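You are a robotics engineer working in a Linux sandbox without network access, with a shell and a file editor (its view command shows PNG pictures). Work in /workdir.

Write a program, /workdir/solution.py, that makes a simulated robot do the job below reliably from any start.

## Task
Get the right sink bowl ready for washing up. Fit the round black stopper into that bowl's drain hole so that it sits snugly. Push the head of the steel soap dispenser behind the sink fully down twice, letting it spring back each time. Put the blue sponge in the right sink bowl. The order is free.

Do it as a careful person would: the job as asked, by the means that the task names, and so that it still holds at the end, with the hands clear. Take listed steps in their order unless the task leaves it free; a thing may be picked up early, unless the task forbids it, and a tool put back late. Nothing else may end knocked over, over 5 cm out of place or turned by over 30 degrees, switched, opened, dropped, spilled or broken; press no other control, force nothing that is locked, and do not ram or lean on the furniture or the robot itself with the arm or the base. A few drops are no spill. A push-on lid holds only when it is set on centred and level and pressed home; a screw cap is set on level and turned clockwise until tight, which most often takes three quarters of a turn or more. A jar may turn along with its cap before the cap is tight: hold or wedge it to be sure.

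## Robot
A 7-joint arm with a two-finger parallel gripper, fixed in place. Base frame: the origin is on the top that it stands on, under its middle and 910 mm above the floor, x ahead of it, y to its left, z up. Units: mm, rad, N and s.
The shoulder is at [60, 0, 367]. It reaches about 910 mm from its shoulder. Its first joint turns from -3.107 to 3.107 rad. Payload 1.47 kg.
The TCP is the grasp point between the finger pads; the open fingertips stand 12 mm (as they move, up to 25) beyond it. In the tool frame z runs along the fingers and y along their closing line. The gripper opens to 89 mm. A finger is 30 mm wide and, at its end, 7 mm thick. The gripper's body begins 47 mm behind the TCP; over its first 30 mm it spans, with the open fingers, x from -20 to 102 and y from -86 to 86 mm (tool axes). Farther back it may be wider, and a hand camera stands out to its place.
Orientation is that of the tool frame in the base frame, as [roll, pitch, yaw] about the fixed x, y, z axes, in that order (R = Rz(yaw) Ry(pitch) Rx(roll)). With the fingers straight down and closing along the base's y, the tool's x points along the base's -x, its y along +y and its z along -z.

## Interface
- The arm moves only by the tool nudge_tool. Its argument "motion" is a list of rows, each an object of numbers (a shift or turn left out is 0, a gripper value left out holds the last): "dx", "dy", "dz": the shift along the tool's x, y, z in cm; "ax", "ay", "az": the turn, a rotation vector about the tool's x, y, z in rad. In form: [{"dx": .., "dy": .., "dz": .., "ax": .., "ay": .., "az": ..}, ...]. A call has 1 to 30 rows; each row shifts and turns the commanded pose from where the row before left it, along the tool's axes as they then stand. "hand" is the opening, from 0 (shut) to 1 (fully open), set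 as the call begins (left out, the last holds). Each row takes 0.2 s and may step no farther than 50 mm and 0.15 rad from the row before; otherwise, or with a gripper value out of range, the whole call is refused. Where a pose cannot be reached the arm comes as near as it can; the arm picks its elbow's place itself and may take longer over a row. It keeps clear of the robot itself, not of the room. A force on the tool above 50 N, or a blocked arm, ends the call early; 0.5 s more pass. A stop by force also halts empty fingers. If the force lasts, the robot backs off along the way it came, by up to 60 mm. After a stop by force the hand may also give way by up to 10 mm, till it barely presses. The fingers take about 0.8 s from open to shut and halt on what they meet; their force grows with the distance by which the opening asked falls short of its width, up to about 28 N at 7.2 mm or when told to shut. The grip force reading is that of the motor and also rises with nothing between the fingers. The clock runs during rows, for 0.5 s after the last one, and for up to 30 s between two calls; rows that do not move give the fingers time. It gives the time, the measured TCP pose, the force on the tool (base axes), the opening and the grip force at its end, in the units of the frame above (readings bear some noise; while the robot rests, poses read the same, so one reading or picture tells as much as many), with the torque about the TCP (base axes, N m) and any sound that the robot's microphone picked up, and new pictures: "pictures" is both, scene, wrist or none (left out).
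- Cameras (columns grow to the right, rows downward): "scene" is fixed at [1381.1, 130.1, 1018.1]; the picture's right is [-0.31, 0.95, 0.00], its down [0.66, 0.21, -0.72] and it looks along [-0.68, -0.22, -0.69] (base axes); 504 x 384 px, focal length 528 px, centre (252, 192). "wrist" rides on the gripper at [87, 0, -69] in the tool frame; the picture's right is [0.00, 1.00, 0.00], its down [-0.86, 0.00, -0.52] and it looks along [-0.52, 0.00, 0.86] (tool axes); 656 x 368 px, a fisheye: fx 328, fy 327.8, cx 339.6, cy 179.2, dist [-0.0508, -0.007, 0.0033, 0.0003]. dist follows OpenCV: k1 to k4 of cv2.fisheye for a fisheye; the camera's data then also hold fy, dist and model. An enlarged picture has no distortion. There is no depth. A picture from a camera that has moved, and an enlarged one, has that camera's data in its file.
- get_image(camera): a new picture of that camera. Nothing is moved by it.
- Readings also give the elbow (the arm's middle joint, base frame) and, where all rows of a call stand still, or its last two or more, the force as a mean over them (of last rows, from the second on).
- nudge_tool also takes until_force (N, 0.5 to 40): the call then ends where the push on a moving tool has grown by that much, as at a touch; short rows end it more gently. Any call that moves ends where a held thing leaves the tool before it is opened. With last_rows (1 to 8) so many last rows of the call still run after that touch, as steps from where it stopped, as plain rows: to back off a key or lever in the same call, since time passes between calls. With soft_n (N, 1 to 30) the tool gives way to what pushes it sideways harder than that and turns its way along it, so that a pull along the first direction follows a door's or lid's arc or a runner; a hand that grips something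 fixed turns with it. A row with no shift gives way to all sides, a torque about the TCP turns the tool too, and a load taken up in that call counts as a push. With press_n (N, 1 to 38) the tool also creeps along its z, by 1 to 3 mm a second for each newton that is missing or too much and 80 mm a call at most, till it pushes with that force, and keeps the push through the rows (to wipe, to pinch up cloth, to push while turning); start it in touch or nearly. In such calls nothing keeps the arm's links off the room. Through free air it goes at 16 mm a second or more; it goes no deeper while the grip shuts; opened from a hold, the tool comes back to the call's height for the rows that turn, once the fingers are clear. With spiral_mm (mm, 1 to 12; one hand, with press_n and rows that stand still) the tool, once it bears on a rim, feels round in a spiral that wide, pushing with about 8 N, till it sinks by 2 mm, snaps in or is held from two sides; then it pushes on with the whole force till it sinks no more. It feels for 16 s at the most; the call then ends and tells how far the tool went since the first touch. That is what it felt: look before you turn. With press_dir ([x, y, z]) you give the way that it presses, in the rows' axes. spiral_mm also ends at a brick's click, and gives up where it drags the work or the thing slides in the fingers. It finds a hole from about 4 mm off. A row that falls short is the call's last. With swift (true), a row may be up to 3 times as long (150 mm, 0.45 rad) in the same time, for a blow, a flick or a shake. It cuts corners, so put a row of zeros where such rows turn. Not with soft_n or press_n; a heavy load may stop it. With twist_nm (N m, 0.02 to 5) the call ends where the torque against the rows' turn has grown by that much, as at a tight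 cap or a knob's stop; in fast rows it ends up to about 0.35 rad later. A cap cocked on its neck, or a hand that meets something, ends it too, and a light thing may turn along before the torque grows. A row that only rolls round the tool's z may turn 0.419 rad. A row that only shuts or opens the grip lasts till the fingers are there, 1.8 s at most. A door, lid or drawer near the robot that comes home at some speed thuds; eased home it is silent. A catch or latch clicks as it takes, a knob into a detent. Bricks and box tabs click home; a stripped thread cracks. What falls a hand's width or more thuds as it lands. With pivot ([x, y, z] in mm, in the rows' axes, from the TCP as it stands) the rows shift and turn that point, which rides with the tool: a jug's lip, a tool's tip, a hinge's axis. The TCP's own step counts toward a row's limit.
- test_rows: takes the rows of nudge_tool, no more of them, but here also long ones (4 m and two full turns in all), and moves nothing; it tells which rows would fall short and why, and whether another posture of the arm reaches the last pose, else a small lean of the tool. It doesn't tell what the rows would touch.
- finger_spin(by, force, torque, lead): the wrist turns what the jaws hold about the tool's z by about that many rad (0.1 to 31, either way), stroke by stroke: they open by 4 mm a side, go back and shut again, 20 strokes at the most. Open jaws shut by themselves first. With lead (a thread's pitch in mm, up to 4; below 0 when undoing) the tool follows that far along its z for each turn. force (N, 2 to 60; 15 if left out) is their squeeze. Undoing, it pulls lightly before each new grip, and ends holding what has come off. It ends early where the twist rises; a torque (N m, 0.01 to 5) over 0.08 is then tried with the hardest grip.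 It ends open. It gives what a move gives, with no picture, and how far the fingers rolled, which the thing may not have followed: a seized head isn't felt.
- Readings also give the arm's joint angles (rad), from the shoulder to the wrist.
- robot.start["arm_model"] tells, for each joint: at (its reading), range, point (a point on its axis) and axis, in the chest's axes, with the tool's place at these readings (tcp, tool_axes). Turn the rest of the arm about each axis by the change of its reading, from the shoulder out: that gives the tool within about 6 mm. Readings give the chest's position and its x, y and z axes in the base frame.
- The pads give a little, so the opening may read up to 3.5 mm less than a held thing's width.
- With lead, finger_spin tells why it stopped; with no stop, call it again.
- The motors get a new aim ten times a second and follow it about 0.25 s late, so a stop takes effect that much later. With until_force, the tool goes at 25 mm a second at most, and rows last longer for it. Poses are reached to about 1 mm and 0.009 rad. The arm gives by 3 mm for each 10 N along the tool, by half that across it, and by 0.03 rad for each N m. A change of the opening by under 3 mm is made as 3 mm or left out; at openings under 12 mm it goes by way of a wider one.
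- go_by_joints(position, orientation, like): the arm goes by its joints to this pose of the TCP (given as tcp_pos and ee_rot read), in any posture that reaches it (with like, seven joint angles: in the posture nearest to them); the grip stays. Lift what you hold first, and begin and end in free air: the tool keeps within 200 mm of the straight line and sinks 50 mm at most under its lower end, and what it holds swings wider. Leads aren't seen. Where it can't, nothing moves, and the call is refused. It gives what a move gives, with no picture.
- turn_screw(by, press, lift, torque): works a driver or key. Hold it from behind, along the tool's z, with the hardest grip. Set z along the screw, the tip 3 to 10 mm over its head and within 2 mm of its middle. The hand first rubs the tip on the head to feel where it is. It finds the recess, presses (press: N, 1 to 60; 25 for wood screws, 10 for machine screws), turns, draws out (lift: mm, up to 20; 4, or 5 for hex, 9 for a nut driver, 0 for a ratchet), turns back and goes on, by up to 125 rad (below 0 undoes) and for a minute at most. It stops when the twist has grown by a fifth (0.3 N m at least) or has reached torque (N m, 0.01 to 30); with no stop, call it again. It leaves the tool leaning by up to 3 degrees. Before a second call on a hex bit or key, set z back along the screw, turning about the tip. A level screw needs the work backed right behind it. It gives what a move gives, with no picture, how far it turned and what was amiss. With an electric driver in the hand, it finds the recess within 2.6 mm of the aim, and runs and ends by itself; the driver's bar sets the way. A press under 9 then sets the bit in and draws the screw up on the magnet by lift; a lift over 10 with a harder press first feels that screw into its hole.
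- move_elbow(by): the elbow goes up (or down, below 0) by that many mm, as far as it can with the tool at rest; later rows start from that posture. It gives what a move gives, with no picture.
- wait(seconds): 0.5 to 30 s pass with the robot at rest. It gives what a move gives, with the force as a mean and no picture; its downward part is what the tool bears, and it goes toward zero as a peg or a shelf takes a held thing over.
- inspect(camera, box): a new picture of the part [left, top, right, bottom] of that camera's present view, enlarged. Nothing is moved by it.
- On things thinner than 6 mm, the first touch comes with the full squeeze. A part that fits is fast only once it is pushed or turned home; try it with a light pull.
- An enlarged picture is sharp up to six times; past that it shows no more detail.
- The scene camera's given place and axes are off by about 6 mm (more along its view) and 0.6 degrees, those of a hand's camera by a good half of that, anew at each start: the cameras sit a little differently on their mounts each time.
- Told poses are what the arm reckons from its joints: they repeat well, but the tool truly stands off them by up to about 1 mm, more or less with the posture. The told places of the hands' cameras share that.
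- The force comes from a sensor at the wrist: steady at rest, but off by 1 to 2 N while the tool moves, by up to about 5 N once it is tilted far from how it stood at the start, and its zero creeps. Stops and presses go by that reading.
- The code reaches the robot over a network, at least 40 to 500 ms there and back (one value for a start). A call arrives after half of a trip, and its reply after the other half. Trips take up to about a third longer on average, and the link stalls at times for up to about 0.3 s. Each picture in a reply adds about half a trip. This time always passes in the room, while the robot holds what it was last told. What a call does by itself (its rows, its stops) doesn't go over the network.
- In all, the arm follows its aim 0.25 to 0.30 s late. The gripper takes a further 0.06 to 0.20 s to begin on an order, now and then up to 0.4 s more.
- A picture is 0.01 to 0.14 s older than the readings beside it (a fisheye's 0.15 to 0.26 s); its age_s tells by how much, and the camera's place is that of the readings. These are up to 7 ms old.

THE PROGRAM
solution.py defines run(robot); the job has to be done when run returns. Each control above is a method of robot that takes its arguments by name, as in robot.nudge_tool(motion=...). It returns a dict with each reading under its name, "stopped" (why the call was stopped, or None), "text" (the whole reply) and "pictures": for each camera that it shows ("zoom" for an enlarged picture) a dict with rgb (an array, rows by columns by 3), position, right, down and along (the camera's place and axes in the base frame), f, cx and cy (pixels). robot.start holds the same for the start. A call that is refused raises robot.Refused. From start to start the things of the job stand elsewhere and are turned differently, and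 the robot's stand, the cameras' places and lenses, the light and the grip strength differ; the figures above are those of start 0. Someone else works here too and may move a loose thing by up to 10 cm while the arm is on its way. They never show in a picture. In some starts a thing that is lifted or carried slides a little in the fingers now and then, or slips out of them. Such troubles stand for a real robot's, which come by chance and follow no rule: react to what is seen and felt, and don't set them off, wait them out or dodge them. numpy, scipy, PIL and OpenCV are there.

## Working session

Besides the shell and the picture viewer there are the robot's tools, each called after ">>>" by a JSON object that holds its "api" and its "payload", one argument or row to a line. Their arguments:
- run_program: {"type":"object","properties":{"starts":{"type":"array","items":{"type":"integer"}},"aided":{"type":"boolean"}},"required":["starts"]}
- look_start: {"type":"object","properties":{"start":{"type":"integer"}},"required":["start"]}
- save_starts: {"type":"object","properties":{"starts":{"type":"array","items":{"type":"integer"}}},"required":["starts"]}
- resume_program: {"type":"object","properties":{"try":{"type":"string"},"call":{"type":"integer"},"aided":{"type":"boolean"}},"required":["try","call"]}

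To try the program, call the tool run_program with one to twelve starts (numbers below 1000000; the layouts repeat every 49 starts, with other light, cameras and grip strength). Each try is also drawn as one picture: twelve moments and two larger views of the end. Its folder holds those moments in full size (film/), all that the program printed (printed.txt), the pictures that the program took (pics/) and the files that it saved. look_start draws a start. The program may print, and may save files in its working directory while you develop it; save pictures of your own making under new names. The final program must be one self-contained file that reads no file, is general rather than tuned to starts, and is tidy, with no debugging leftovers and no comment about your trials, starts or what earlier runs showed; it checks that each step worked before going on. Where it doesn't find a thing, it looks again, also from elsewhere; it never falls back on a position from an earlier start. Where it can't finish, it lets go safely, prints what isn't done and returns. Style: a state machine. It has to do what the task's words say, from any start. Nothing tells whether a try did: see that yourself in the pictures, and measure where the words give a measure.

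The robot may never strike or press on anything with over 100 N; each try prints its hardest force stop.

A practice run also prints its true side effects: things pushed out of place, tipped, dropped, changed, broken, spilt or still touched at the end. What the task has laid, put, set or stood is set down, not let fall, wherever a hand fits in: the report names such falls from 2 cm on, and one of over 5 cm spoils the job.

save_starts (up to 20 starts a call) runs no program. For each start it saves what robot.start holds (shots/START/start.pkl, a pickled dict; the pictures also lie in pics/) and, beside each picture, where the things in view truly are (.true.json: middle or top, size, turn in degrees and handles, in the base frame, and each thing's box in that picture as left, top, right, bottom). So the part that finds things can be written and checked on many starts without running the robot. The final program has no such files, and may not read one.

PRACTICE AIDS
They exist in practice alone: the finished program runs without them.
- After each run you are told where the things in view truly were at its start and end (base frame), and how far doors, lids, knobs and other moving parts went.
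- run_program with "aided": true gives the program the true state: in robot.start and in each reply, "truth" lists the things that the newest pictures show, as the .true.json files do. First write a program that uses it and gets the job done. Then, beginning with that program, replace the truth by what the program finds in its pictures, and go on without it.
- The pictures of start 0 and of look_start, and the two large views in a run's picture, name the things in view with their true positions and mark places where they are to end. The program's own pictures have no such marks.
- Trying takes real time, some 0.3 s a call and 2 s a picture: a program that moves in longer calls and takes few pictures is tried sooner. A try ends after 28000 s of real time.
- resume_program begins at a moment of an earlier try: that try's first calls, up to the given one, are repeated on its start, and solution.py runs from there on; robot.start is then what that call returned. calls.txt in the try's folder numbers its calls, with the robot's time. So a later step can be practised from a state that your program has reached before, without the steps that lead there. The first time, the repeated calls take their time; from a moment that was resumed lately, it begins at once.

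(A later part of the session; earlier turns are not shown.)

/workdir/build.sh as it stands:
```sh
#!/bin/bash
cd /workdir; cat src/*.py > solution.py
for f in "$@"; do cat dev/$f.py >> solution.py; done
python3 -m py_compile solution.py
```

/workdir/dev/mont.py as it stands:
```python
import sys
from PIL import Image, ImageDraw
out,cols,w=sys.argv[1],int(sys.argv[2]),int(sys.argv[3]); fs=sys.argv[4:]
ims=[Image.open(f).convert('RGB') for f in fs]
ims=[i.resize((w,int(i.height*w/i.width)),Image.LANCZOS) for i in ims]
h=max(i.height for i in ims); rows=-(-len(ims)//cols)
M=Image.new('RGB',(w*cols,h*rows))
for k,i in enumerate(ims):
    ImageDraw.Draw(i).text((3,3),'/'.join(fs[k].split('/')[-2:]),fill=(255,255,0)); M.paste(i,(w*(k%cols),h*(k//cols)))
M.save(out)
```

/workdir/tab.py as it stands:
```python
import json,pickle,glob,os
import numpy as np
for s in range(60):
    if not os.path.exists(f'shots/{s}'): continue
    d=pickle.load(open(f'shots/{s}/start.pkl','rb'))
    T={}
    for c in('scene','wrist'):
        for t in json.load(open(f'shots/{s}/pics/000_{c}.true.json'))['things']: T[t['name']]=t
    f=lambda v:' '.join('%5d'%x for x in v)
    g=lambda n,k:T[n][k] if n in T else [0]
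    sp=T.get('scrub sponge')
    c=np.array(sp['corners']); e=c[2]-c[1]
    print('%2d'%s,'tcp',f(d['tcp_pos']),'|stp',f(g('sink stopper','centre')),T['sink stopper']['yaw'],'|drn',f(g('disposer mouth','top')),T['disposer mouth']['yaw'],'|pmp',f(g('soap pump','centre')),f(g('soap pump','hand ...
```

```bash
cd /workdir && cat src/60_job.py; cat dev/wrap.py; cat dev/h.py
```

```text
# ---------------------------------------------------------------- the job

class Job:
    """The state machine. Each state does one step, checks it and names the next state."""

    # Part of the job: (the state that begins it, how often it may be begun).
    PARTS = {"stopper": ("find_stopper", 8), "pump": ("find_pump", 4), "sponge": ("find_sponge", 7)}

    def __init__(self, robot):
        self.robot = robot
        self.arm = Arm(robot)
        self.room = None
        self.begun = Counter()
        self.done = set()
        self.last_setback = {}
        self.part = "drain"
        self.stopper = self.sponge = self.sponge_grip = None
        self.last_seen = {}
        self.presses = 0

    def run(self):
        state = "take_posture"
        while state:
            try:
                state = getattr(self, state)()
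            except (Setback, self.robot.Refused) as setback:
                print(f"{state}: {setback}")
                state = None if state == "withdraw" else "next_part" if state == "recover" else "recover"
        self.report()

    def report(self):
        left = {"stopper": "the stopper is not seated in the drain",
                "pump": f"the soap pump was pressed home {self.presses} of 2 times",
                "sponge": "the sponge is not set down in the right bowl"}
        for part, text in left.items():
            if part not in self.done:
                print("Not done:", text)
        if self.done == set(left):
            print("Done: the stopper is seated, the pump pressed twice, the sponge in the bowl.")

    # ---- shared moves

    def travel(self, goal, gap=None):
        """Go to a pose round the fittings, setting the opening on the way."""
        options = {} if gap is None else {"hand": gap / FULL_GAP}
        self.arm.move(*self.room.route(self.arm.aim, goal, max(gap or 0, self.arm.gap)), **options)

    def look_at(self, target, distance, yaw=None, gap=None):
        """Bring the hand camera to a steep view of a point, as near a heading as there is room."""
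        facing = bearing(target)
        yaw = facing if yaw is None else yaw
        choices = sorted(product(np.arange(-3.0, 3.1, 0.5), (0.0, 0.15, 0.3, 0.45, 0.6), (0, 60, 140)),
                         key=lambda choice: abs(choice[0]) + 3 * choice[1] + choice[2] / 50)
        pose = self.room.first_free(
            (viewpoint(target, distance + farther, yaw + off, outward(facing, lean))
             for off, lean, farther in choices), FULL_GAP, 18)
        if pose is None:
            raise Setback("there is no place from which to look")
        self.travel(pose, gap)
        return self.arm.view()

    def search(self, first, places):
        """Pictures in which to seek a loose thing: its last place, the given ones, the room."""
        if first is not None:
            yield self.look_at(first, 330, self.arm.aim.yaw, FULL_GAP)
        for place, yaw in places:
            yield self.look_at(place, 450, yaw, FULL_GAP)
        self.travel(Pose(self.room.spot(-220, 0, 400), 0.0))
        yield self.arm.view("scene")

    # ---- getting the bearings

    def take_posture(self):
        self.arm.move(self.arm.aim.at((360, -40, 480)))
        self.arm.take_posture(Pose((380, 60, 440), np.pi / 2))
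        return "next_part"

    def next_part(self):
        if self.room is None:
            self.begun["drain"] += 1
            return "find_drain" if self.begun["drain"] <= 3 else None
        for part, (state, tries) in self.PARTS.items():
            if part not in self.done and self.begun[part] < tries:
                self.begun[part] += 1
                self.part = part
                return state
        return "withdraw"

    def find_drain(self):
        """Find the right bowl's drain, and calibrate the hand camera on it from three sides."""
        arm = self.arm
        for place in ((380, 60, 440), (440, -20, 480), (340, -60, 500)):
            arm.move(Pose(place, np.pi / 2))
            for guess in spot_drains(arm.view()) or spot_drains(arm.view("scene")):
                arm.move(viewpoint(guess, 640, np.pi / 2).moved((-70, 0, 0)))
                disc = measure_drain(arm.zoom(guess, 110), guess)
                if disc is not None:
                    return self.calibrate_on(at_height(disc.centre, FLANGE_TOP))
        raise Setback("no drain was seen")

    def calibrate_on(self, guess):
        self.room, sightings = Room(guess), []
        self.arm.mount = np.zeros(6)
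        for distance, yaw in ((380, 1.5), (300, 0.0), (300, -1.6), (220, -1.6)):
            view = self.arm.zoom(guess, 75, self.look_at(guess, distance, yaw))
            disc = measure_drain(view, guess)
            if disc is not None:
                sightings.append((view, disc))
        if len(sightings) < 3:
            self.travel(Pose(self.room.spot(-120, 100, 440), np.pi / 2))
            self.room = None
            raise Setback("the drain did not show from enough sides")
        drain, self.arm.mount = calibrate(sightings)
        self.room = Room(drain)
        return "next_part"

    # ---- the stopper

    def find_stopper(self):
        room, tried = self.room, []
        places = [(room.spot(-40, 230, 0), 1.5), (room.spot(0, 30, -150), 1.5),
                  (room.spot(-40, 200, 0), -1.5), (room.spot(-220, 100, 0), 0.0)]
        for view in self.search(self.last_seen.get("stopper"), places):
            for guess in spot_stoppers(view, room)[:2]:
                if sum(np.linalg.norm(guess - other) < 20 for other in tried) >= 2:
                    continue
                tried.append(guess)
                self.stopper = self.examine_stopper(guess)
                if self.stopper is not None:
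                    self.last_seen["stopper"] = self.stopper.centre
                    return "grip_stopper"
        self.begun["stopper"] += 3
        raise Setback("the stopper was not seen")

    def examine_stopper(self, guess):
        """The stopper's pose from close by, or None if it is not near the guess."""
        for distance, side in ((200, 0.0), (220, 1.2)):
            view = self.look_at(guess, distance, bearing(guess) + side, FULL_GAP)
            stopper = measure_stopper(self.arm.zoom(guess, 72, view), guess)
            if stopper is not None:
                return stopper
        return None

    def enter_cup(self, pose):
        """Lower the straddling fingers into the stopper's cup, after a last look at it."""
        arm, stopper = self.arm, self.stopper
        self.travel(pose.backed(45), FIN_GAP)
        disc = measure_rim(arm.zoom(stopper.centre, 62), stopper.centre, stopper.normal, 8, 0.01)
        if disc is None or sum(disc.support) < 0.7 or np.linalg.norm(disc.centre - stopper.centre) > 4:
            raise Setback("the stopper is no longer where it was")
        arm.settle(pose.backed(16))
        arm.touch(pose.backed(-4), 3.5, step=1.2)
        if (pose.p - arm.pose.p) @ pose.axis > 3.5:
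            arm.move(pose.backed(30))
            raise Setback("the fingers did not get into the stopper's cup")

    def grip_stopper(self):
        arm = self.arm
        pose = self.room.first_free(fin_pose(self.stopper, seating_lean(self.room)), FIN_GAP, -5)
        if pose is None:
            return "drag_stopper"
        self.enter_cup(pose)
        arm.set_gap(0)
        self.check_fin_held()
        self.held = pose.R.T @ (self.stopper.centre - arm.pose.p), pose.R.T @ self.stopper.normal
        arm.move(arm.aim.moved(22 * UP), step=8.0)
        self.check_fin_held()
        return "carry_stopper"

    def check_fin_held(self):
        if not 1.2 < self.arm.gap < 6:
            raise Setback("the fin is not between the fingers")

    def drag_stopper(self):
        """Slide a stopper that cannot be gripped where it lies to a place where it can."""
        arm, room, stopper = self.arm, self.room, self.stopper
        if stopper.centre[2] > 0:
            goal = room.spot(0, min(room.FRONT_STRIP, stopper.centre[1] - room.origin[1] + 20), 0)
            goal[0] = min(stopper.centre[0], 700.0)
        else:
            goal = room.spot(-10, 80, 0)
        shift = at_height(goal - stopper.centre, 0.0)
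        upright = fin_pose(stopper, 0.0)
        leans = [outward(direction, angle) for angle in np.arange(0.0, 0.7, 0.04)
                 for direction in (bearing(stopper.centre), np.arctan2(-shift[1], -shift[0]))]
        pose = room.first_free((in_cup(stopper, Pose(base.p, base.yaw, lean))
                                for lean in leans for base in upright), FIN_GAP, -5)
        if pose is None or np.linalg.norm(shift) < 5:
            raise Setback("the stopper lies out of reach")
        self.enter_cup(pose)
        arm.touch(arm.aim.moved(shift), 12.0, step=5.0)
        self.last_seen["stopper"] = stopper.centre + at_height(arm.pose.p - pose.p, 0.0)
        arm.move(arm.aim.backed(40), step=10.0)
        return "next_part"

    def carry_stopper(self):
        """Carry it low along the counter to the right bowl, then down to just over the drain."""
        arm, room = self.arm, self.room
        lean, start = seating_lean(room), arm.aim
        stops = []
        if start.p[2] > 0 and start.p[0] > room.origin[0] + 90:
            stops += [start.at(room.spot(start.p[0] - room.origin[0] - 20, room.FRONT_STRIP, start.p[2])),
                      start.at(room.spot(50, room.FRONT_STRIP, start.p[2]))]
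        facing = bearing(room.drain)
        yaw = facing if lean else np.clip(start.yaw, facing - 2.0, facing + 2.0)
        over = Pose(at_height(room.drain, start.p[2]), yaw, outward(yaw, lean))
        over = over.moved(-at_height(over.R @ self.held[0], 0.0))
        stops += [start.at(over.p)] if start.p[2] > 0 else []
        self.last_seen["stopper"] = None
        try:
            arm.move(*stops, over.at(at_height(over.p, room.drain[2] + 75)), step=22.0, swing=0.09)
            self.check_fin_held()
        finally:
            below = arm.pose.p
            self.last_seen["stopper"] = at_height(
                below, STOPPER_HEIGHT + (BOWL_FLOOR if room.inside_bowl(below) > 0 else 0))
        return "seat_stopper"

    def seat_stopper(self):
        """See how it hangs in the fingers, lower it level into the drain and press it home."""
        arm, room = self.arm, self.room
        centre, normal = arm.pose.p + arm.pose.R @ self.held[0], arm.pose.R @ self.held[1]
        disc = measure_rim(arm.zoom(centre, 75), centre, normal, 14, 0.08)
        if disc is not None and sum(disc.support) > 0.6:
            centre, normal = disc.centre, disc.normal
        levelling = turn(-tipping(normal)) if normal[2] < np.cos(0.04) else np.eye(3)
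        seat = Pose.from_matrix(room.drain + SEATED_RIM * UP + levelling @ (arm.pose.p - centre),
                                levelling @ arm.pose.R)
        arm.settle(seat.moved(20 * UP))
        arm.touch(seat.moved(-6 * UP), 5.0, step=1.5)
        if arm.pose.p[2] - seat.p[2] > 3:
            arm.send([arm.aim] * 5, press_n=10.0, spiral_mm=7.0, press_dir=(-arm.aim.R[2]).tolist())
            arm.aim = arm.pose
        self.check_fin_held()
        arm.touch(arm.aim.moved(-12 * UP), 14.0, step=0.8)
        arm.set_gap(FIN_GAP)
        arm.move(arm.aim.backed(30), step=8.0)
        return "check_stopper"

    def stopper_is_seated(self):
        rim = self.room.drain + SEATED_RIM * UP
        stopper = self.examine_stopper(rim)
        return (stopper is not None and level_distance(stopper.centre, rim) < 4
                and abs(stopper.centre[2] - rim[2]) < 3 and stopper.normal[2] > np.cos(0.07))

    def check_stopper(self):
        if not self.stopper_is_seated():
            raise Setback("the stopper does not sit flat in the drain")
        self.done.add("stopper")
        return "next_part"

    # ---- the soap pump

    def find_pump(self):
        """Find the pump's head on the strip behind the bowl, from two sides."""
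        middle = self.room.spot(0, -225, PUMP_HEIGHT)
        turned = 0.3 * (self.begun["pump"] - 1)
        views = [self.arm.zoom(middle, 140, self.look_at(middle, 250, yaw, FULL_GAP))
                 for yaw in (np.pi / 2 - turned, -np.pi / 2 + turned)]
        self.room.pump = measure_pump(views, middle, (150, 60))
        if self.room.pump is None:
            raise Setback("the soap pump was not seen")
        return "press_pump" if self.presses < 2 else "check_pump"

    def press_pump(self):
        """Push the head down with the shut fingers until it comes to its hard stop."""
        arm, head = self.arm, self.room.pump
        facing = bearing(head)
        poses = (Pose(head, facing, outward(facing, lean)).backed(tip_length(0))
                 for lean in np.arange(0.0, 0.5, 0.02))
        top = next((pose for pose in poses if pose.in_reach()), None)
        if top is None:
            raise Setback("the soap pump is out of reach")
        self.travel(top.moved(30 * UP), 0.0)
        arm.settle(top.moved(8 * UP))
        zero, trace, bottomed = arm.rest(), [], False
        push, depth = np.zeros(3), -8.0
        while not bottomed and depth < PUMP_STROKE + 8 and len(trace) < 30:
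            step = np.clip(min(PUMP_STROKE - depth, (42 - push[2]) / 3.5), 1.0, 10.0)
            goal = arm.aim.moved(0.08 * at_height(push, 0.0) - max(step, min(3.0, (43 - push[2]) / 3.5)) * UP)
            if not arm.follow(arm.aim.path(goal, 3.5, 0.1) + [goal] * 2):
                break
            push, depth = arm.force - zero, top.p[2] - arm.pose.p[2]
            trace.append((push[2], depth))
            bottomed = push[2] > 40 or any(
                push[2] - force > 8 and depth - deep < 0.9 for force, deep in trace)
        arm.move(top.moved(30 * UP), step=6.0)
        if not bottomed or abs(depth - PUMP_STROKE) > 6:
            raise Setback("the pump's head did not go down to its stop")
        self.presses += 1
        return "check_pump"

    def check_pump(self):
        """See that the head has sprung back to its full height."""
        head = self.room.pump
        view = self.look_at(head, 230, -np.pi / 2, FULL_GAP)
        for _ in range(3):
            seen = measure_pump([self.arm.zoom(head, 45, view)], head, (25, 25))
            if seen is not None and level_distance(seen, head) < 2.5:
                break
            self.arm.rest(1.5)
        else:
            raise Setback("the pump's head was not seen back up")
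        if self.presses < 2:
            return "press_pump"
        self.done.add("pump")
        return "next_part"

    # ---- the sponge

    def find_sponge(self):
        room = self.room
        places = [(room.spot(40, -150, 0), -1.5), (room.spot(0, 30, -150), 1.5),
                  (room.spot(60, -120, 0), 1.5), (room.spot(-150, 0, 0), 0.0)]
        for view in self.search(self.last_seen.get("sponge"), places):
            for _, guess in spot_sponges(view, room)[:2]:
                self.sponge = self.examine_sponge(guess.centre)
                if self.sponge is not None:
                    self.last_seen["sponge"] = self.sponge.centre
                    return "grip_sponge"
        self.begun["sponge"] += 3
        raise Setback("the sponge was not seen")

    def examine_sponge(self, guess):
        """The flat-lying sponge's pose from close by, or None if it is not near the guess."""
        for yaw in (-1.5, 1.5):
            view = self.arm.zoom(guess, 115, self.look_at(guess, 290, yaw, FULL_GAP))
            outlines = sponge_outlines(view, guess, (130, 130), 1.0)
            if outlines and outlines[0][0] < 10:
                return outlines[0][1]
        return None

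    def grip_sponge(self):
        arm, sponge = self.arm, self.sponge
        self.sponge_grip = plan_sponge_grip(sponge, self.room)
        if self.sponge_grip is None:
            raise Setback("there is no room to grip the sponge")
        pose = self.sponge_grip[0]
        self.travel(pose.backed(50), FULL_GAP)
        outlines = sponge_outlines(arm.view(), sponge.centre, (130, 130), 1.0)
        if not outlines or level_distance(outlines[0][1].centre, sponge.centre) > 12:
            raise Setback("the sponge is no longer where it was")
        if arm.touch(pose, 5.0, step=4.0) and np.linalg.norm(arm.pose.p - pose.p) > 6:
            arm.move(pose.backed(50))
            raise Setback("the fingers met something on their way round the sponge")
        arm.set_gap(SPONGE_SQUEEZE)
        arm.move(arm.aim.moved(14 * UP), step=7.0)
        return "lay_sponge"

    def lay_sponge(self):
        arm, room = self.arm, self.room
        _, offset, pitch = self.sponge_grip
        rest = plan_sponge_rest(room, offset, pitch, arm.aim.yaw)
        if rest is None:
            raise Setback("there is no room to lay the sponge down")
        stops = []
        if arm.aim.p[2] > 0:
            over = room.spot(0, 10, 60)
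            stops = [arm.aim.moved((0, 100, 10)), arm.aim.at(over), rest.at(over), rest.at(at_height(rest.p, 20))]
        self.last_seen["sponge"] = room.spot(0, 30, BOWL_FLOOR)
        arm.move(*stops, rest.moved(75 * UP), step=22.0, swing=0.1)
        arm.touch(rest.moved(-1.0 * UP), 10.0, step=4.0)
        arm.set_gap(SPONGE_RELEASE)
        self.last_seen["sponge"] = at_height(rest.p - offset * heading(rest.yaw), BOWL_FLOOR + SPONGE[2] / 2)
        arm.move(arm.aim.moved(60 * UP), step=15.0)
        return "check_sponge"

    def check_sponge(self):
        if self.examine_sponge(self.last_seen["sponge"]) is None:
            raise Setback("the sponge does not lie on the bowl's floor")
        self.done.add("sponge")
        if "stopper" in self.done and not self.stopper_is_seated():
            self.done.remove("stopper")
        return "next_part"

    # ---- endings

    def recover(self):
        """Let go and get clear after a setback."""
        arm = self.arm
        arm.rest()
        arm.aim = arm.pose
        if self.room is not None:
            arm.move(arm.aim.backed(20))
        return "next_part"

    def withdraw(self):
        self.travel(Pose(self.room.spot(-140, 60, 330), 0.0), FULL_GAP)
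        return None


def run(robot):
    Job(robot).run()

# ======== development logging (not part of the final program)
np.set_printoptions(suppress=True, precision=1, linewidth=200)
def _f(x):
    if isinstance(x, tuple) and hasattr(x, '_fields'): return type(x).__name__+'('+' '.join(_f(v) for v in x)+')'
    if isinstance(x, Pose): return 'Pose(%s yaw %.2f lean %s)' % (x.p, x.yaw, np.array2string(x.lean[:2], precision=2))
    if isinstance(x, (list, tuple)): return '['+' '.join(_f(v) for v in x)+']'
    if isinstance(x, np.ndarray): return np.array2string(x, precision=3 if np.abs(x).max() <= 1.01 else 1)
    if isinstance(x, float): return '%.2f' % x
    return str(x)
_S = {'truth': {}, 'n': 0, 'state': '', 'clock': 0}
def _log(name, show=lambda r: r):
    fn = globals()[name]
    def w(*a, **k):
        r = fn(*a, **k); print('    ', name, '#%d' % _S['n'], _f(show(r))); return r
    globals()[name] = w
for _n in ('spot_drains','measure_drain','spot_stoppers','measure_rim','measure_pump','plan_sponge_grip','plan_sponge_rest','fin_direction'): _log(_n)
_log('calibrate', lambda r: (r[0], r[1][:3], r[1][3:]*1000)); _log('sponge_outlines', lambda r: r[:2])
class _R:
    def __init__(s, r): s.r = r; s.start = r.start; s.Refused = r.Refused
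    def __getattr__(s, n):
        fn = getattr(s.r, n)
        def w(**k):
            k = _fault(s.r, n, k)
            d = fn(**k); _S['n'] += 1; _S['clock'] = d.get('clock', _S['clock'])
            for t in d.get('truth') or []:
                if t['name'] in ('sink stopper', 'scrub sponge'):
                    key = [t['centre'], t.get('yaw'), t.get('tilt'), t.get('corners')]
                    if _S['truth'].get(t['name']) != key: print('     TRUE', t['name'], *[v for v in key if v is not None])
                    _S['truth'][t['name']] = key
            if n == 'nudge_tool' and (d['stopped'] or _S['state'] in ('press_pump',) or len(k) > 1 and len(k['motion']) < 6):
                print('       #%d' % _S['n'], d['tcp_pos'], 'F', d['contact_force'], 'gap', d['finger_gap'], d['finger_force'], {a: b for a, b in k.items() if a != 'motion'}, (d['stopped'] or '')[:70])
            if 'sound' in d.get('text', ''): print('       SOUND', [l for l in d['text'].split('\n') if 'sound' in l])
            return d
        return w
def _fault(r, n, k): return k
def _state(name):
    fn = getattr(Job, name)
    def w(self, *a):
        _S['state'] = name; print('==', name, 't=%.0f' % _S['clock'], '#%d' % _S['n']); return fn(self, *a)
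    setattr(Job, name, w)
for _n in [n for n in vars(Job) if n.split('_')[0] in ('find','grip','drag','carry','seat','check','press','lay','recover','withdraw','right','turn','nudge') and n != 'check_fin_held' and not n.endswith('held')]: _state(_n)
def run(robot):
    Job(_R(robot)).run()
import sys, json, glob, pickle, os
src=''.join(open(f).read() for f in sorted(glob.glob('/workdir/src/*.py')))
exec(compile(src,'sol','exec'))
np.set_printoptions(suppress=True,precision=2,linewidth=170)
def P(f):
    if f.endswith('.pkl'): return pickle.load(open(f,'rb'))['pic']
    f=f[:-4] if f.endswith('.png') else f
    d=json.load(open(f+'.json')); d['rgb']=cv2.imread(f+'.png')[:,:,::-1]; return d
def TR(s):
    T={}
    for c in('scene','wrist'):
        for t in json.load(open(f'/workdir/shots/{s}/pics/000_{c}.true.json'))['things']: T[t['name']]=t
    return T
```

```bash
cd /workdir && ./build.sh wrap && wc -l solution.py
```

```text
1115 solution.py
```

>>> {"api": "run_program", "payload": {
  "starts": [0],
  "aided": true
}}

```text
start 0: the program ran to its end; ended at 179 s after 103 calls; force stops 0; side effects: none; picture: runs/011_start0/film.png
truly, at the start (base frame, mm): sink stopper middle [730.0, 69.0, 9.0], turned -173.0 degrees; disposer mouth top [571.0, -202.0, -238.0], turned 180.0 degrees; soap pump middle [585.0, -421.0, 81.0], slid to -0.0 (shut 0.0, open 14.0); scrub sponge middle [681.0, -392.0, 10.0]; right sink bowl top [577.0, -176.0, -224.0], turned 180.0 degrees
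truly, at the end (base frame, mm): sink stopper middle [572.0, -202.0, -228.0], turned -171.0 degrees; disposer mouth top [571.0, -202.0, -238.0], turned 180.0 degrees; soap pump middle [585.0, -421.0, 81.0], slid to -0.0 (shut 0.0, open 14.0); scrub sponge middle [613.0, -123.0, -214.0]; right sink bowl top [577.0, -176.0, -224.0], turned 180.0 degrees; round trivet middle [276.0, -188.0, 3.0], turned 180.0 degrees; tap spout middle [773.0, -332.0, 315.0], turned to 0.0 degrees (shut -50.0, open 50.0); soap dish middle [442.0, -412.0, 10.0], turned 180.0 degrees; soap pump collar middle [569.0, -426.0, 49.0], turned to 0.0 degrees (shut 0.0, open 70.0); dirty mug middle [115.0, -200.0, 48.0], turned 35.0 degrees; disposer button middle [225.0, -380.0, 13.0], slid to -0.0 (shut 0.0, open 6.0)
truly, parts that move: soap pump slides from 0 (shut) to 14 (open) mm: -0 at the start, -0 to 14 on the way, -0 at the end; tap spout turns from -50 (shut) to 50 (open) degrees: 0 at the start, 0 to 0 on the way, 0 at the end; tap lever turns from 0 (shut) to 30 (open) degrees: 0 at the start, 0 to 0 on the way, 0 at the end; soap pump collar turns from 0 (shut) to 70 (open) degrees: 0 at the start, 0 to 0 on the way, 0 at the end; tap heat knob turns from 0 (shut) to 60 (open) degrees: 0 at the start, 0 to 0 on the way, 0 at the end; disposer button slides from 0 (shut) to 6 (open) mm: -0 at the start, -0 to -0 on the way, -0 at the end; disposer plate turns from 0 (shut) to 360 (open) degrees: 0 at the start, 0 to 0 on the way, 0 at the end; right sink cupboard door turns from 0 (shut) to 100 (open) degrees: 0 at the start, 0 to 0 on the way, 0 at the end
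#74 [570.2, -424.0, 105.0] F [-3.7, 4.8, 18.1] gap 0.0 22.1 {} 
       #75 [570.2, -424.0, 104.5] F [-6.0, 7.2, 22.8] gap 0.0 21.7 {} 
       #76 [570.2, -424.0, 104.4] F [-6.8, 7.2, 25.7] gap 0.0 22.2 {} 
       #77 [570.2, -424.0, 104.4] F [-6.6, 7.5, 29.3] gap 0.0 21.9 {} 
       #78 [569.4, -423.6, 149.0] F [0.0, -0.2, 0.0] gap 0.0 22.2 {} 
== check_pump t=136 #78
     measure_pump #81 [ 569.2 -423.4   94. ]
== find_sponge t=139 #81
       #82 [570.7, -386.6, 356.6] F [0.1, 0.0, 0.2] gap 88.7 0.0 {'hand': 1.0} 
     sponge_outlines #83 [[8.00 Sponge([ 681.7 -386.9   10. ] 1.57)]]
     sponge_outlines #83 [[14.00 Sponge([ 726.7 -309.9 -214. ] 1.57)]]
     sponge_outlines #86 [[8.00 Sponge([ 681.2 -387.9   10. ] 1.57)]]
== grip_sponge t=143 #86
     plan_sponge_grip #86 [Pose([ 680.5 -351.5   26.2] yaw -1.30 lean [-0.14 -0.04]) -34 0.15]
       #87 [678.0, -345.0, 75.2] F [0.0, -0.1, 0.3] gap 88.7 0.1 {'hand': 1.0} 
     sponge_outlines #88 [[10.00 Sponge([ 681.2 -387.9   10. ] 1.57)]]
     TRUE scrub sponge [683.0, -392.0, 10.0] [[651.0, -444.0, 10.0], [715.0, -446.0, 10.0], [709.0, -342.0, -1.0], [652.0, -339.0, 17.0]]
       #90 [680.7, -351.7, 27.7] F [-0.9, 0.3, 2.9] gap 53.0 3.7 {'hand': 0.5855855855855856} 
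     TRUE scrub sponge [683.0, -392.0, 13.0] [[714.0, -447.0, 18.0], [710.0, -341.0, 14.0], [650.0, -340.0, 8.0], [649.0, -443.0, 9.0]]
== lay_sponge t=152 #91
     plan_sponge_rest #91 Pose([ 582.1  -95.7 -197.8] yaw -0.52 lean [-0.07 -0.13])
     TRUE scrub sponge [613.0, -124.0, -130.0] [[625.0, -185.0, -132.0], [674.0, -140.0, -124.0], [596.0, -69.0, -128.0], [554.0, -111.0, -138.0]]
     TRUE scrub sponge [612.0, -124.0, -151.0] [[624.0, -184.0, -153.0], [673.0, -140.0, -146.0], [595.0, -68.0, -150.0], [552.0, -111.0, -159.0]]
     TRUE scrub sponge [613.0, -124.0, -214.0] [[626.0, -184.0, -216.0], [674.0, -140.0, -212.0], [595.0, -69.0, -222.0], [553.0, -109.0, -208.0]]
     TRUE scrub sponge [613.0, -123.0, -214.0] [[627.0, -184.0, -212.0], [673.0, -138.0, -217.0], [598.0, -63.0, -212.0], [552.0, -109.0, -212.0]]
       #95 [583.1, -96.3, -196.0] F [0.2, -0.1, 0.2] gap 82.3 0.1 {'hand': 0.9234234234234234} 
== check_sponge t=169 #96
     sponge_outlines #99 [[8.55 Sponge([ 613.5 -119.7 -214. ] 2.36)]]
     measure_rim #102 Disc([ 571.3 -199.8 -221.9] [ 0.012 -0.013  1.   ] [0.92 0.84])
     fin_direction #102 [[-0.139  0.99   0.014] 3.53]
== withdraw t=175 #102
Done: the stopper is seated, the pump pressed twice, the sponge in the bowl.
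```

View /workdir/runs/011_start0/film.png

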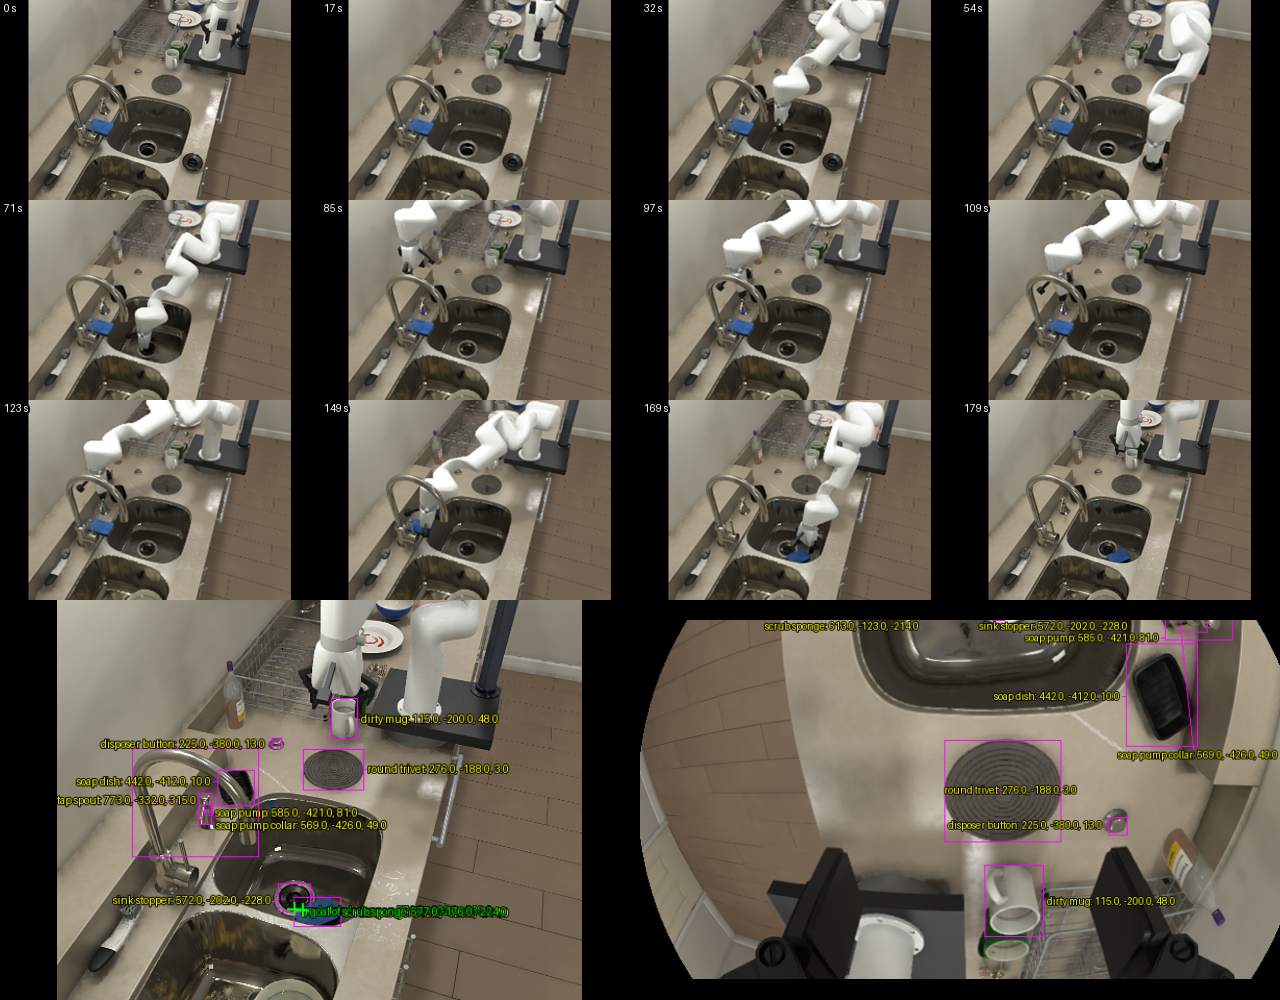

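```bash
cd /workdir && cat runs/011_start0/printed.txt | cut -c1-220; ls runs/011_start0 runs/011_start0/pics
```

```text
     TRUE sink stopper [730.0, 69.0, 9.0] -173.0 0
     TRUE scrub sponge [681.0, -392.0, 10.0] [[649.0, -445.0, 13.0], [713.0, -445.0, 13.0], [713.0, -339.0, 13.0], [649.0, -339.0, 18.0]]
== find_drain t=17 #3
     spot_drains #5 [[ 572.  -200.  -223.3]]
     measure_drain #8 Disc([ 573.1 -198.  -219.1] [0.002 0.003 1.   ] [1.00])
     measure_drain #11 Disc([ 573.8 -196.8 -220.3] [0.001 0.001 1.   ] [1.00])
     measure_drain #14 Disc([ 575.1 -201.6 -220.8] [ 0.001 -0.001  1.   ] [1.00])
     measure_drain #17 Disc([ 569.8 -203.3 -221.4] [-0.002 -0.004  1.   ] [1.00])
     measure_drain #20 Disc([ 569.4 -203.6 -221.5] [-0.002 -0.005  1.   ] [1.00])
     calibrate #20 [[ 571.7 -199.9 -223.3] [-2.2  2.6  3.9] [2.8 0.9 0.8]]
== find_stopper t=34 #20
     spot_stoppers #22 [[729.7  70.1  17. ] [ 569.7 -184.9 -207. ] [709.7  82.1  17. ] [ 457.7 -393.9   17. ] [ 645.7 -256.9 -207. ] [ 507.7 -256.9 -207. ]]
     measure_rim #25 Disc([728.9  70.9  15.5] [ 0.001 -0.006  1.   ] [0.93 0.81])
     fin_direction #25 [[-0.139  0.99   0.006] 2.58]
== grip_stopper t=44 #25
     measure_rim #28 Disc([729.5  72.4  17. ] [-0.002 -0.001  1.   ] [0.74 0.78])
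     TRUE sink stopper [730.0, 69.0, 8.0] -173.0 0
       #30 [729.2, 70.8, 29.6] F [-0.2, 0.0, 0.6] gap 10.5 0.3 {'until_force': 3.5} stopped in row 15: the force on the tool changed by as much as was ask
     TRUE sink stopper [729.0, 69.0, 9.0] -172.0 0
       #31 [729.1, 70.8, 29.5] F [-0.1, -0.1, -0.1] gap 2.7 24.7 {'hand': 0.0} 
     TRUE sink stopper [729.0, 69.0, 31.0] -172.0 0
== carry_stopper t=57 #32
     TRUE sink stopper [571.0, -201.0, -168.0] -172.0 1
== seat_stopper t=64 #33
     TRUE sink stopper [571.0, -201.0, -167.0] -172.0 1
     measure_rim #35 Disc([ 571.3 -198.1 -158.9] [-0.029  0.05   0.998] [0.30 0.62])
     TRUE sink stopper [571.0, -203.0, -208.0] -172.0 3
     TRUE sink stopper [571.0, -203.0, -209.0] -172.0 3
     TRUE sink stopper [571.0, -203.0, -227.0] -172.0 2
       #38 [572.4, -203.1, -205.8] F [0.5, -0.6, 0.9] gap 2.7 25.1 {'until_force': 5.0} stopped in row 16: the force on the tool changed by as much as was ask
     TRUE sink stopper [572.0, -204.0, -228.0] -172.0 1
       #39 [573.3, -203.6, -207.2] F [0.0, -0.6, 1.5] gap 2.7 25.6 {'until_force': 14.0} stopped in row 12: the force on the tool changed by as much as was ask
     TRUE sink stopper [572.0, -203.0, -229.0] -171.0 0
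       #40 [572.4, -202.5, -206.6] F [-0.2, -0.5, 0.7] gap 10.9 0.1 {'hand': 0.12049549549549549} 
     TRUE sink stopper [572.0, -202.0, -228.0] -171.0 0
== check_stopper t=77 #41
     measure_rim #44 Disc([ 571.5 -200.  -221.8] [ 0.015 -0.012  1.   ] [1.00 0.78])
     fin_direction #44 [[-0.139  0.99   0.014] 3.60]
== find_pump t=80 #44
     measure_pump #50 [ 569.7 -423.4   94. ]
== press_pump t=92 #50
       #51 [570.7, -423.8, 148.3] F [-0.1, -0.1, -0.2] gap 0.0 22.2 {'hand': 0.0} 
       #52 [570.1, -424.4, 126.3] F [0.0, 0.0, 0.1] gap 0.0 22.6 {} 
       #53 [569.8, -423.4, 126.7] F [0.1, 0.0, 0.3] gap 0.0 22.5 {} 
       #55 [569.9, -423.2, 117.8] F [-0.8, 0.1, 2.3] gap 0.0 22.4 {} 
       #56 [570.6, -424.2, 112.5] F [-2.6, 1.9, 9.0] gap 0.0 22.4 {} 
       #57 [570.7, -424.1, 108.3] F [-4.2, 4.6, 14.3] gap 0.0 22.2 {} 
       #58 [570.7, -424.2, 106.4] F [-4.3, 4.1, 16.3] gap 0.0 22.5 {} 
       #59 [570.6, -424.2, 104.6] F [-5.4, 5.0, 18.7] gap 0.0 21.7 {} 
       #60 [570.6, -424.2, 104.5] F [-7.5, 7.2, 23.0] gap 0.0 22.2 {} 
       #61 [570.5, -424.2, 104.4] F [-7.3, 7.7, 26.8] gap 0.0 21.6 {} 
       #62 [570.5, -424.1, 104.4] F [-8.7, 8.4, 30.8] gap 0.0 22.2 {} 
       #63 [569.7, -423.0, 148.4] F [0.0, -0.2, 0.1] gap 0.0 22.9 {} 
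== check_pump t=114 #63
     measure_pump #66 [ 569.7 -424.4   94. ]
== press_pump t=116 #66
       #67 [570.1, -423.7, 149.0] F [0.0, -0.1, 0.1] gap 0.0 22.6 {'hand': 0.0} 
       #68 [569.5, -423.0, 126.9] F [0.1, -0.2, 0.1] gap 0.0 22.8 {} 
       #70 [570.5, -423.5, 117.8] F [1.1, 0.3, 2.3] gap 0.0 21.5 {} 
       #71 [570.2, -423.8, 111.8] F [-2.6, 3.5, 9.5] gap 0.0 22.0 {} 
       #72 [570.3, -424.1, 108.5] F [-2.5, 4.2, 13.8] gap 0.0 22.1 {} 
       #73 [570.4, -424.0, 106.4] F [-3.8, 5.5, 16.4] gap 0.0 21.8 {} 
       #74 [570.2, -424.0, 105.0] F [-3.7, 4.8, 18.1] gap 0.0 22.1 {} 
       #75 [570.2, -424.0, 104.5] F [-6.0, 7.2, 22.8] gap 0.0 21.7 {} 
       #76 [570.2, -424.0, 104.4] F [-6.8, 7.2, 25.7] gap 0.0 22.2 {} 
       #77 [570.2, -424.0, 104.4] F [-6.6, 7.5, 29.3] gap 0.0 21.9 {} 
       #78 [569.4, -423.6, 149.0] F [0.0, -0.2, 0.0] gap 0.0 22.2 {} 
== check_pump t=136 #78
     measure_pump #81 [ 569.2 -423.4   94. ]
== find_sponge t=139 #81
       #82 [570.7, -386.6, 356.6] F [0.1, 0.0, 0.2] gap 88.7 0.0 {'hand': 1.0} 
     sponge_outlines #83 [[8.00 Sponge([ 681.7 -386.9   10. ] 1.57)]]
     sponge_outlines #83 [[14.00 Sponge([ 726.7 -309.9 -214. ] 1.57)]]
     sponge_outlines #86 [[8.00 Sponge([ 681.2 -387.9   10. ] 1.57)]]
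== grip_sponge t=143 #86
     plan_sponge_grip #86 [Pose([ 680.5 -351.5   26.2] yaw -1.30 lean [-0.14 -0.04]) -34 0.15]
       #87 [678.0, -345.0, 75.2] F [0.0, -0.1, 0.3] gap 88.7 0.1 {'hand': 1.0} 
     sponge_outlines #88 [[10.00 Sponge([ 681.2 -387.9   10. ] 1.57)]]
     TRUE scrub sponge [683.0, -392.0, 10.0] [[651.0, -444.0, 10.0], [715.0, -446.0, 10.0], [709.0, -342.0, -1.0], [652.0, -339.0, 17.0]]
       #90 [680.7, -351.7, 27.7] F [-0.9, 0.3, 2.9] gap 53.0 3.7 {'hand': 0.5855855855855856} 
     TRUE scrub sponge [683.0, -392.0, 13.0] [[714.0, -447.0, 18.0], [710.0, -341.0, 14.0], [650.0, -340.0, 8.0], [649.0, -443.0, 9.0]]
== lay_sponge t=152 #91
     plan_sponge_rest #91 Pose([ 582.1  -95.7 -197.8] yaw -0.52 lean [-0.07 -0.13])
     TRUE scrub sponge [613.0, -124.0, -130.0] [[625.0, -185.0, -132.0], [674.0, -140.0, -124.0], [596.0, -69.0, -128.0], [554.0, -111.0, -138.0]]
     TRUE scrub sponge [612.0, -124.0, -151.0] [[624.0, -184.0, -153.0], [673.0, -140.0, -146.0], [595.0, -68.0, -150.0], [552.0, -111.0, -159.0]]
     TRUE scrub sponge [613.0, -124.0, -214.0] [[626.0, -184.0, -216.0], [674.0, -140.0, -212.0], [595.0, -69.0, -222.0], [553.0, -109.0, -208.0]]
     TRUE scrub sponge [613.0, -123.0, -214.0] [[627.0, -184.0, -212.0], [673.0, -138.0, -217.0], [598.0, -63.0, -212.0], [552.0, -109.0, -212.0]]
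       #95 [583.1, -96.3, -196.0] F [0.2, -0.1, 0.2] gap 82.3 0.1 {'hand': 0.9234234234234234} 
== check_sponge t=169 #96
     sponge_outlines #99 [[8.55 Sponge([ 613.5 -119.7 -214. ] 2.36)]]
     measure_rim #102 Disc([ 571.3 -199.8 -221.9] [ 0.012 -0.013  1.   ] [0.92 0.84])
     fin_direction #102 [[-0.139  0.99   0.014] 3.53]
== withdraw t=175 #102
Done: the stopper is seated, the pump pressed twice, the sponge in the bowl.
runs/011_start0:
calls.txt
film
film.png
pics
printed.txt
solution.py

runs/011_start0/pics:
000_scene.json
000_scene.png
000_wrist.json
000_wrist.png
007_wrist.json
007_wrist.png
009_wrist.json
009_wrist.png
010_zoom.json
010_zoom.png
013_wrist.json
013_wrist.png
014_zoom.json
014_zoom.png
016_wrist.json
016_wrist.png
017_zoom.json
017_zoom.png
020_wrist.json
020_wrist.png
021_zoom.json
021_zoom.png
023_wrist.json
023_wrist.png
024_zoom.json
024_zoom.png
027_wrist.json
027_wrist.png
029_wrist.json
029_wrist.png
030_zoom.json
030_zoom.png
033_wrist.json
033_wrist.png
034_zoom.json
034_zoom.png
042_wrist.json
042_wrist.png
043_zoom.json
043_zoom.png
053_wrist.json
053_wrist.png
054_zoom.json
054_zoom.png
057_wrist.json
057_wrist.png
058_zoom.json
058_zoom.png
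061_wrist.json
061_wrist.png
062_zoom.json
062_zoom.png
081_wrist.json
081_wrist.png
082_zoom.json
082_zoom.png
099_wrist.json
099_wrist.png
100_zoom.json
100_zoom.png
102_wrist.json
102_wrist.png
104_wrist.json
104_wrist.png
105_zoom.json
105_zoom.png
107_wrist.json
107_wrist.png
120_wrist.json
120_wrist.png
121_zoom.json
121_zoom.png
123_wrist.json
123_wrist.png
124_zoom.json
124_zoom.png
```

```bash
cd /workdir && python3 dev/mont.py /tmp/m.png 3 560 runs/011_start0/pics/{102_wrist,105_zoom,107_wrist,120_wrist,121_zoom,124_zoom,043_zoom,054_zoom,034_zoom}.png; python3 tab.py | head -70
```

```text
 0 tcp   416    67   420 |stp   730    69     9 -173.0 |drn   571  -202  -238 180.0 |pmp   585  -421    81   569  -426    94 |spg   681  -392    10   90 |cam  1381   130  1018
 1 tcp   249  -311   407 |stp   605    80     9 102.0 |drn   571  -202  -238 -180.0 |pmp   585  -420    81   569  -426    94 |spg   681  -392    10   90 |cam  1003  -320   835
 2 tcp   299  -336   430 |stp   740    70     9 -86.0 |drn   571  -202  -238 -180.0 |pmp   585  -420    81   569  -426    94 |spg   681  -392    10   90 |cam   922   484   651
 3 tcp   374  -140   440 |stp   811    80     9 82.0 |drn   571  -202  -238 180.0 |pmp   585  -421    81   569  -426    94 |spg   681  -392    10   90 |cam   827   358   840
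 4 tcp   208  -325   372 |stp   562    58     9 -154.0 |drn   571  -202  -238 -180.0 |pmp   585  -420    81   569  -426    94 |spg   681  -392    10   90 |cam  1133   267  1100
 5 tcp   381   -90   436 |stp   578    68     9 -38.0 |drn   571  -202  -238 180.0 |pmp   585  -421    81   569  -426    94 |spg   681  -392    10   90 |cam  1070  -467   749
 6 tcp   394    64   345 |stp   563    54     9 -63.0 |drn   521  -202  -238 -180.0 |pmp   535  -420    81   519  -426    94 |spg   631  -392    10   90 |cam   637   451   778
 7 tcp   469    77   393 |stp   858    77     9 -158.0 |drn   671  -202  -238 180.0 |pmp   685  -421    81   669  -426    94 |spg   781  -392    10   90 |cam  1126   158   831
 8 tcp   377   104   429 |stp   328    68     9 -99.0 |drn   571  -202  -238 180.0 |pmp   585  -421    81   569  -426    94 |spg   681  -392    10   90 |cam  1184   -93   621
 9 tcp   457   -71   385 |stp   546    55     9 45.0 |drn   621  -202  -238 180.0 |pmp   635  -421    81   619  -426    94 |spg   731  -392    10   90 |cam   966   340   745
10 tcp   196  -406   412 |stp   588    78     9 77.0 |drn   571  -202  -238 -180.0 |pmp   585  -420    81   569  -426    94 |spg   681  -392    10   90 |cam   207   458   788
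11 tcp   465   -36   431 |stp   599    74     9 158.0 |drn   521  -202  -238 180.0 |pmp   535  -421    81   519  -426    94 |spg   631  -392    10   90 |cam  1233   -91   608
12 tcp   375   110   435 |stp   304    28     9 -8.0 |drn   571  -202  -238 180.0 |pmp   585  -421    81   569  -426    94 |spg   681  -392    10   90 |cam   839   349   754
13 tcp   410  -126   433 |stp   422    51     9 138.0 |drn   571  -202  -238 180.0 |pmp   585  -421    81   569  -426    94 |spg   681  -392    10   90 |cam   401   627  1118
14 tcp   406    33   369 |stp   388    72     9 -126.0 |drn   521  -202  -238 180.0 |pmp   535  -421    81   519  -426    94 |spg   631  -392    10   90 |cam   907   418   664
15 tcp   438  -136   361 |stp   764    77     9 -158.0 |drn   621  -202  -238 180.0 |pmp   635  -421    81   619  -426    94 |spg   731  -392    10   90 |cam   974   503   634
16 tcp   203  -462   437 |stp   454    73     9 63.0 |drn   571  -202  -238 180.0 |pmp   585  -421    81   569  -426    94 |spg   681  -392    10   90 |cam  1093   190   748
17 tcp   438    -2   345 |stp   660    60     9 -73.0 |drn   571  -202  -238 180.0 |pmp   585  -421    81   569  -426    94 |spg   681  -392    10   90 |cam   837   451   720
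18 tcp   174  -391   363 |stp   485    63     9 -162.0 |drn   621  -202  -238 -180.0 |pmp   635  -420    81   619  -426    94 |spg   731  -392    10   90 |cam   860   335   803
19 tcp   378    99   401 |stp   644    69     9 2.0 |drn   571  -202  -238 180.0 |pmp   585  -421    81   569  -426    94 |spg   681  -392    10   90 |cam  1098   281   672
20 tcp   369   129   376 |stp   792    61     9 -37.0 |drn   571  -202  -238 180.0 |pmp   585  -421    81   569  -426    94 |spg   681  -392    10   90 |cam  1165   365   593
21 tcp   416  -202   357 |stp   567    85     9 -172.0 |drn   521  -202  -238 180.0 |pmp   535  -421    81   519  -426    94 |spg   631  -392    10   90 |cam   833   337   813
22 tcp   373    26   374 |stp   780    46     9 96.0 |drn   571  -202  -238 -180.0 |pmp   585  -420    81   569  -426    94 |spg   681  -392    10   90 |cam  1229  -156   730
23 tcp   429  -238   351 |stp   315    25     9 125.0 |drn   521  -202  -238 -180.0 |pmp   535  -420    81   519  -426    94 |spg   631  -392    10   90 |cam   754   297   820
24 tcp   426    39   346 |stp   513    75     9 116.0 |drn   621  -202  -238 180.0 |pmp   635  -421    81   619  -426    94 |spg   731  -392    10   90 |cam   642   391   853
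25 tcp   456    31   360 |stp   380    23     9 -138.0 |drn   571  -202  -238 180.0 |pmp   585  -421    81   569  -426    94 |spg   681  -392    10   90 |cam  1026   119   747
26 tcp   383    82   377 |stp   743    74     9 -165.0 |drn   571  -202  -238 180.0 |pmp   585  -421    81   569  -426    94 |spg   681  -392    10   90 |cam   970   493   624
27 tcp   379   -99   430 |stp   536    77     9 -85.0 |drn   571  -202  -238 180.0 |pmp   585  -421    81   569  -426    94 |spg   681  -392    10   90 |cam  1109   262   669
28 tcp   273  -271   369 |stp   567    70     9 -85.0 |drn   521  -202  -238 -180.0 |pmp   535  -420    81   519  -426    94 |spg   631  -392    10   90 |cam  1445   298  1380
29 tcp   390    24   361 |stp   483    46     9 -82.0 |drn   571  -202  -238 -180.0 |pmp   585  -420    81   569  -426    94 |spg   681  -392    10   90 |cam   915   336   747
30 tcp   203  -364   428 |stp   705    58     9 -47.0 |drn   521  -202  -238 -180.0 |pmp   535  -420    81   519  -426    94 |spg   631  -392    10   90 |cam   503   480   803
31 tcp   447  -118   381 |stp   565    69     9 -12.0 |drn   521  -202  -238 180.0 |pmp   535  -421    81   519  -426    94 |spg   631  -392    10   90 |cam   690   419   802
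32 tcp   459   -60   388 |stp   436    64     9 125.0 |drn   571  -202  -238 180.0 |pmp   585  -421    81   569  -426    94 |spg   681  -392    10   90 |cam   762   336   838
33 tcp   231  -342   404 |stp   403    56     9 156.0 |drn   571  -202  -238 -180.0 |pmp   585  -420    81   569  -426    94 |spg   681  -392    10   90 |cam   592   458   797
34 tcp   286  -382   390 |stp   439    66     9 112.0 |drn   571  -202  -238 180.0 |pmp   585  -421    81   569  -426    94 |spg   681  -392    10   90 |cam   785   380   798
35 tcp   201  -485   438 |stp   747    58     9 75.0 |drn   571  -202  -238 180.0 |pmp   585  -421    81   569  -426    94 |spg   681  -392    10   90 |cam   982   389   773
36 tcp   207  -305   394 |stp   410    56     9 116.0 |drn   571  -202  -238 180.0 |pmp   585  -421    81   569  -426    94 |spg   681  -392    10   90 |cam  1171    45   639
37 tcp   250  -447   392 |stp   363   -22     9 -180.0 |drn   571  -202  -238 180.0 |pmp   585  -421    81   569  -426    94 |spg   681  -392    10   90 |cam   973  -332   815
38 tcp   389  -360   411 |stp   693    78     9 99.0 |drn   571  -202  -238 -180.0 |pmp   585  -420    81   569  -426    94 |spg   681  -392    10   90 |cam   910   377   765
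39 tcp   409  -261   442 |stp   420    51     9 57.0 |drn   571  -202  -238 180.0 |pmp   585  -421    81   569  -426    94 |spg   681  -392    10   90 |cam  1081   318   588
40 tcp   396  -237   348 |stp   510    55     9 -67.0 |drn   621  -202  -238 180.0 |pmp   635  -421    81   619  -426    94 |spg   731  -392    10   90 |cam   966   374   711
41 tcp   357  -102   420 |stp   316     5     9 76.0 |drn   521  -202  -238 180.0 |pmp   535  -421    81   519  -426    94 |spg   631  -392    10   90 |cam  1380  -110   871
42 tcp   380    90   363 |stp   471    62     9 37.0 |drn   571  -202  -238 180.0 |pmp   585  -421    81   569  -426    94 |spg   681  -392    10   90 |cam  1026    45   814
43 tcp   416  -201   357 |stp   441    57     9 93.0 |drn   571  -202  -238 180.0 |pmp   585  -421    81   569  -426    94 |spg   681  -392    10   90 |cam  1073   313   617
44 tcp   464    11   358 |stp   319    64     9 163.0 |drn   571  -202  -238 180.0 |pmp   585  -421    81   569  -426    94 |spg   681  -392    10   90 |cam   821   422   735
45 tcp   378   102   445 |stp   583    57     9 -157.0 |drn   621  -202  -238 180.0 |pmp   635  -421    81   619  -426    94 |spg   731  -392    10   90 |cam  1294   124   552
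46 tcp   257  -283   346 |stp   643    71     9 -19.0 |drn   621  -202  -238 -180.0 |pmp   635  -420    81   619  -426    94 |spg   731  -392    10   90 |cam   846   344   810
47 tcp   343  -165   418 |stp   446    60     9 60.0 |drn   621  -202  -238 180.0 |pmp   635  -421    81   619  -426    94 |spg   731  -392    10   90 |cam  1053   -15   824
48 tcp   214  -322   451 |stp   407    40     9 -51.0 |drn   571  -202  -238 180.0 |pmp   585  -421    81   569  -426    94 |spg   681  -392    10   90 |cam  1066   293   616
49 tcp   184  -469   436 |stp   730    69     9 -173.0 |drn   571  -202  -238 -180.0 |pmp   585  -420    81   569  -426    94 |spg   681  -392    10   90 |cam   893   355   847
50 tcp   383   -79   416 |stp   605    80     9 102.0 |drn   571  -202  -238 180.0 |pmp   585  -421    81   569  -426    94 |spg   681  -392    10   90 |cam   873   696   996
51 tcp   396     1   420 |stp   740    70     9 -86.0 |drn   571  -202  -238 180.0 |pmp   585  -421    81   569  -426    94 |spg   681  -392    10   90 |cam   362   391   818
52 tcp   338  -139   435 |stp   811    80     9 82.0 |drn   571  -202  -238 180.0 |pmp   585  -421    81   569  -426    94 |spg   681  -392    10   90 |cam  1250  -133   741
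53 tcp   428     3   423 |stp   562    58     9 -154.0 |drn   571  -202  -238 180.0 |pmp   585  -421    81   569  -426    94 |spg   681  -392    10   90 |cam   837   327   817
54 tcp   199  -488   403 |stp   578    68     9 -38.0 |drn   571  -202  -238 180.0 |pmp   585  -421    81   569  -426    94 |spg   681  -392    10   90 |cam  1117   329   574
55 tcp   321  -332   450 |stp   563    54     9 -63.0 |drn   521  -202  -238 180.0 |pmp   535  -421    81   519  -426    94 |spg   631  -392    10   90 |cam   967   667   936
56 tcp   279  -294   398 |stp   858    77     9 -158.0 |drn   671  -202  -238 -180.0 |pmp   685  -420    81   669  -426    94 |spg   781  -392    10   90 |cam   763   431   799
57 tcp   453  -205   438 |stp   328    68     9 -99.0 |drn   571  -202  -238 180.0 |pmp   585  -421    81   569  -426    94 |spg   681  -392    10   90 |cam  1216  -107   570
58 tcp   293  -330   392 |stp   546    55     9 45.0 |drn   621  -202  -238 -180.0 |pmp   635  -420    81   619  -426    94 |spg   731  -392    10   90 |cam   656   472   768
59 tcp   247  -270   352 |stp   588    78     9 76.0 |drn   571  -202  -238 180.0 |pmp   585  -421    81   569  -426    94 |spg   681  -392    10   90 |cam  1140   289   584
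```

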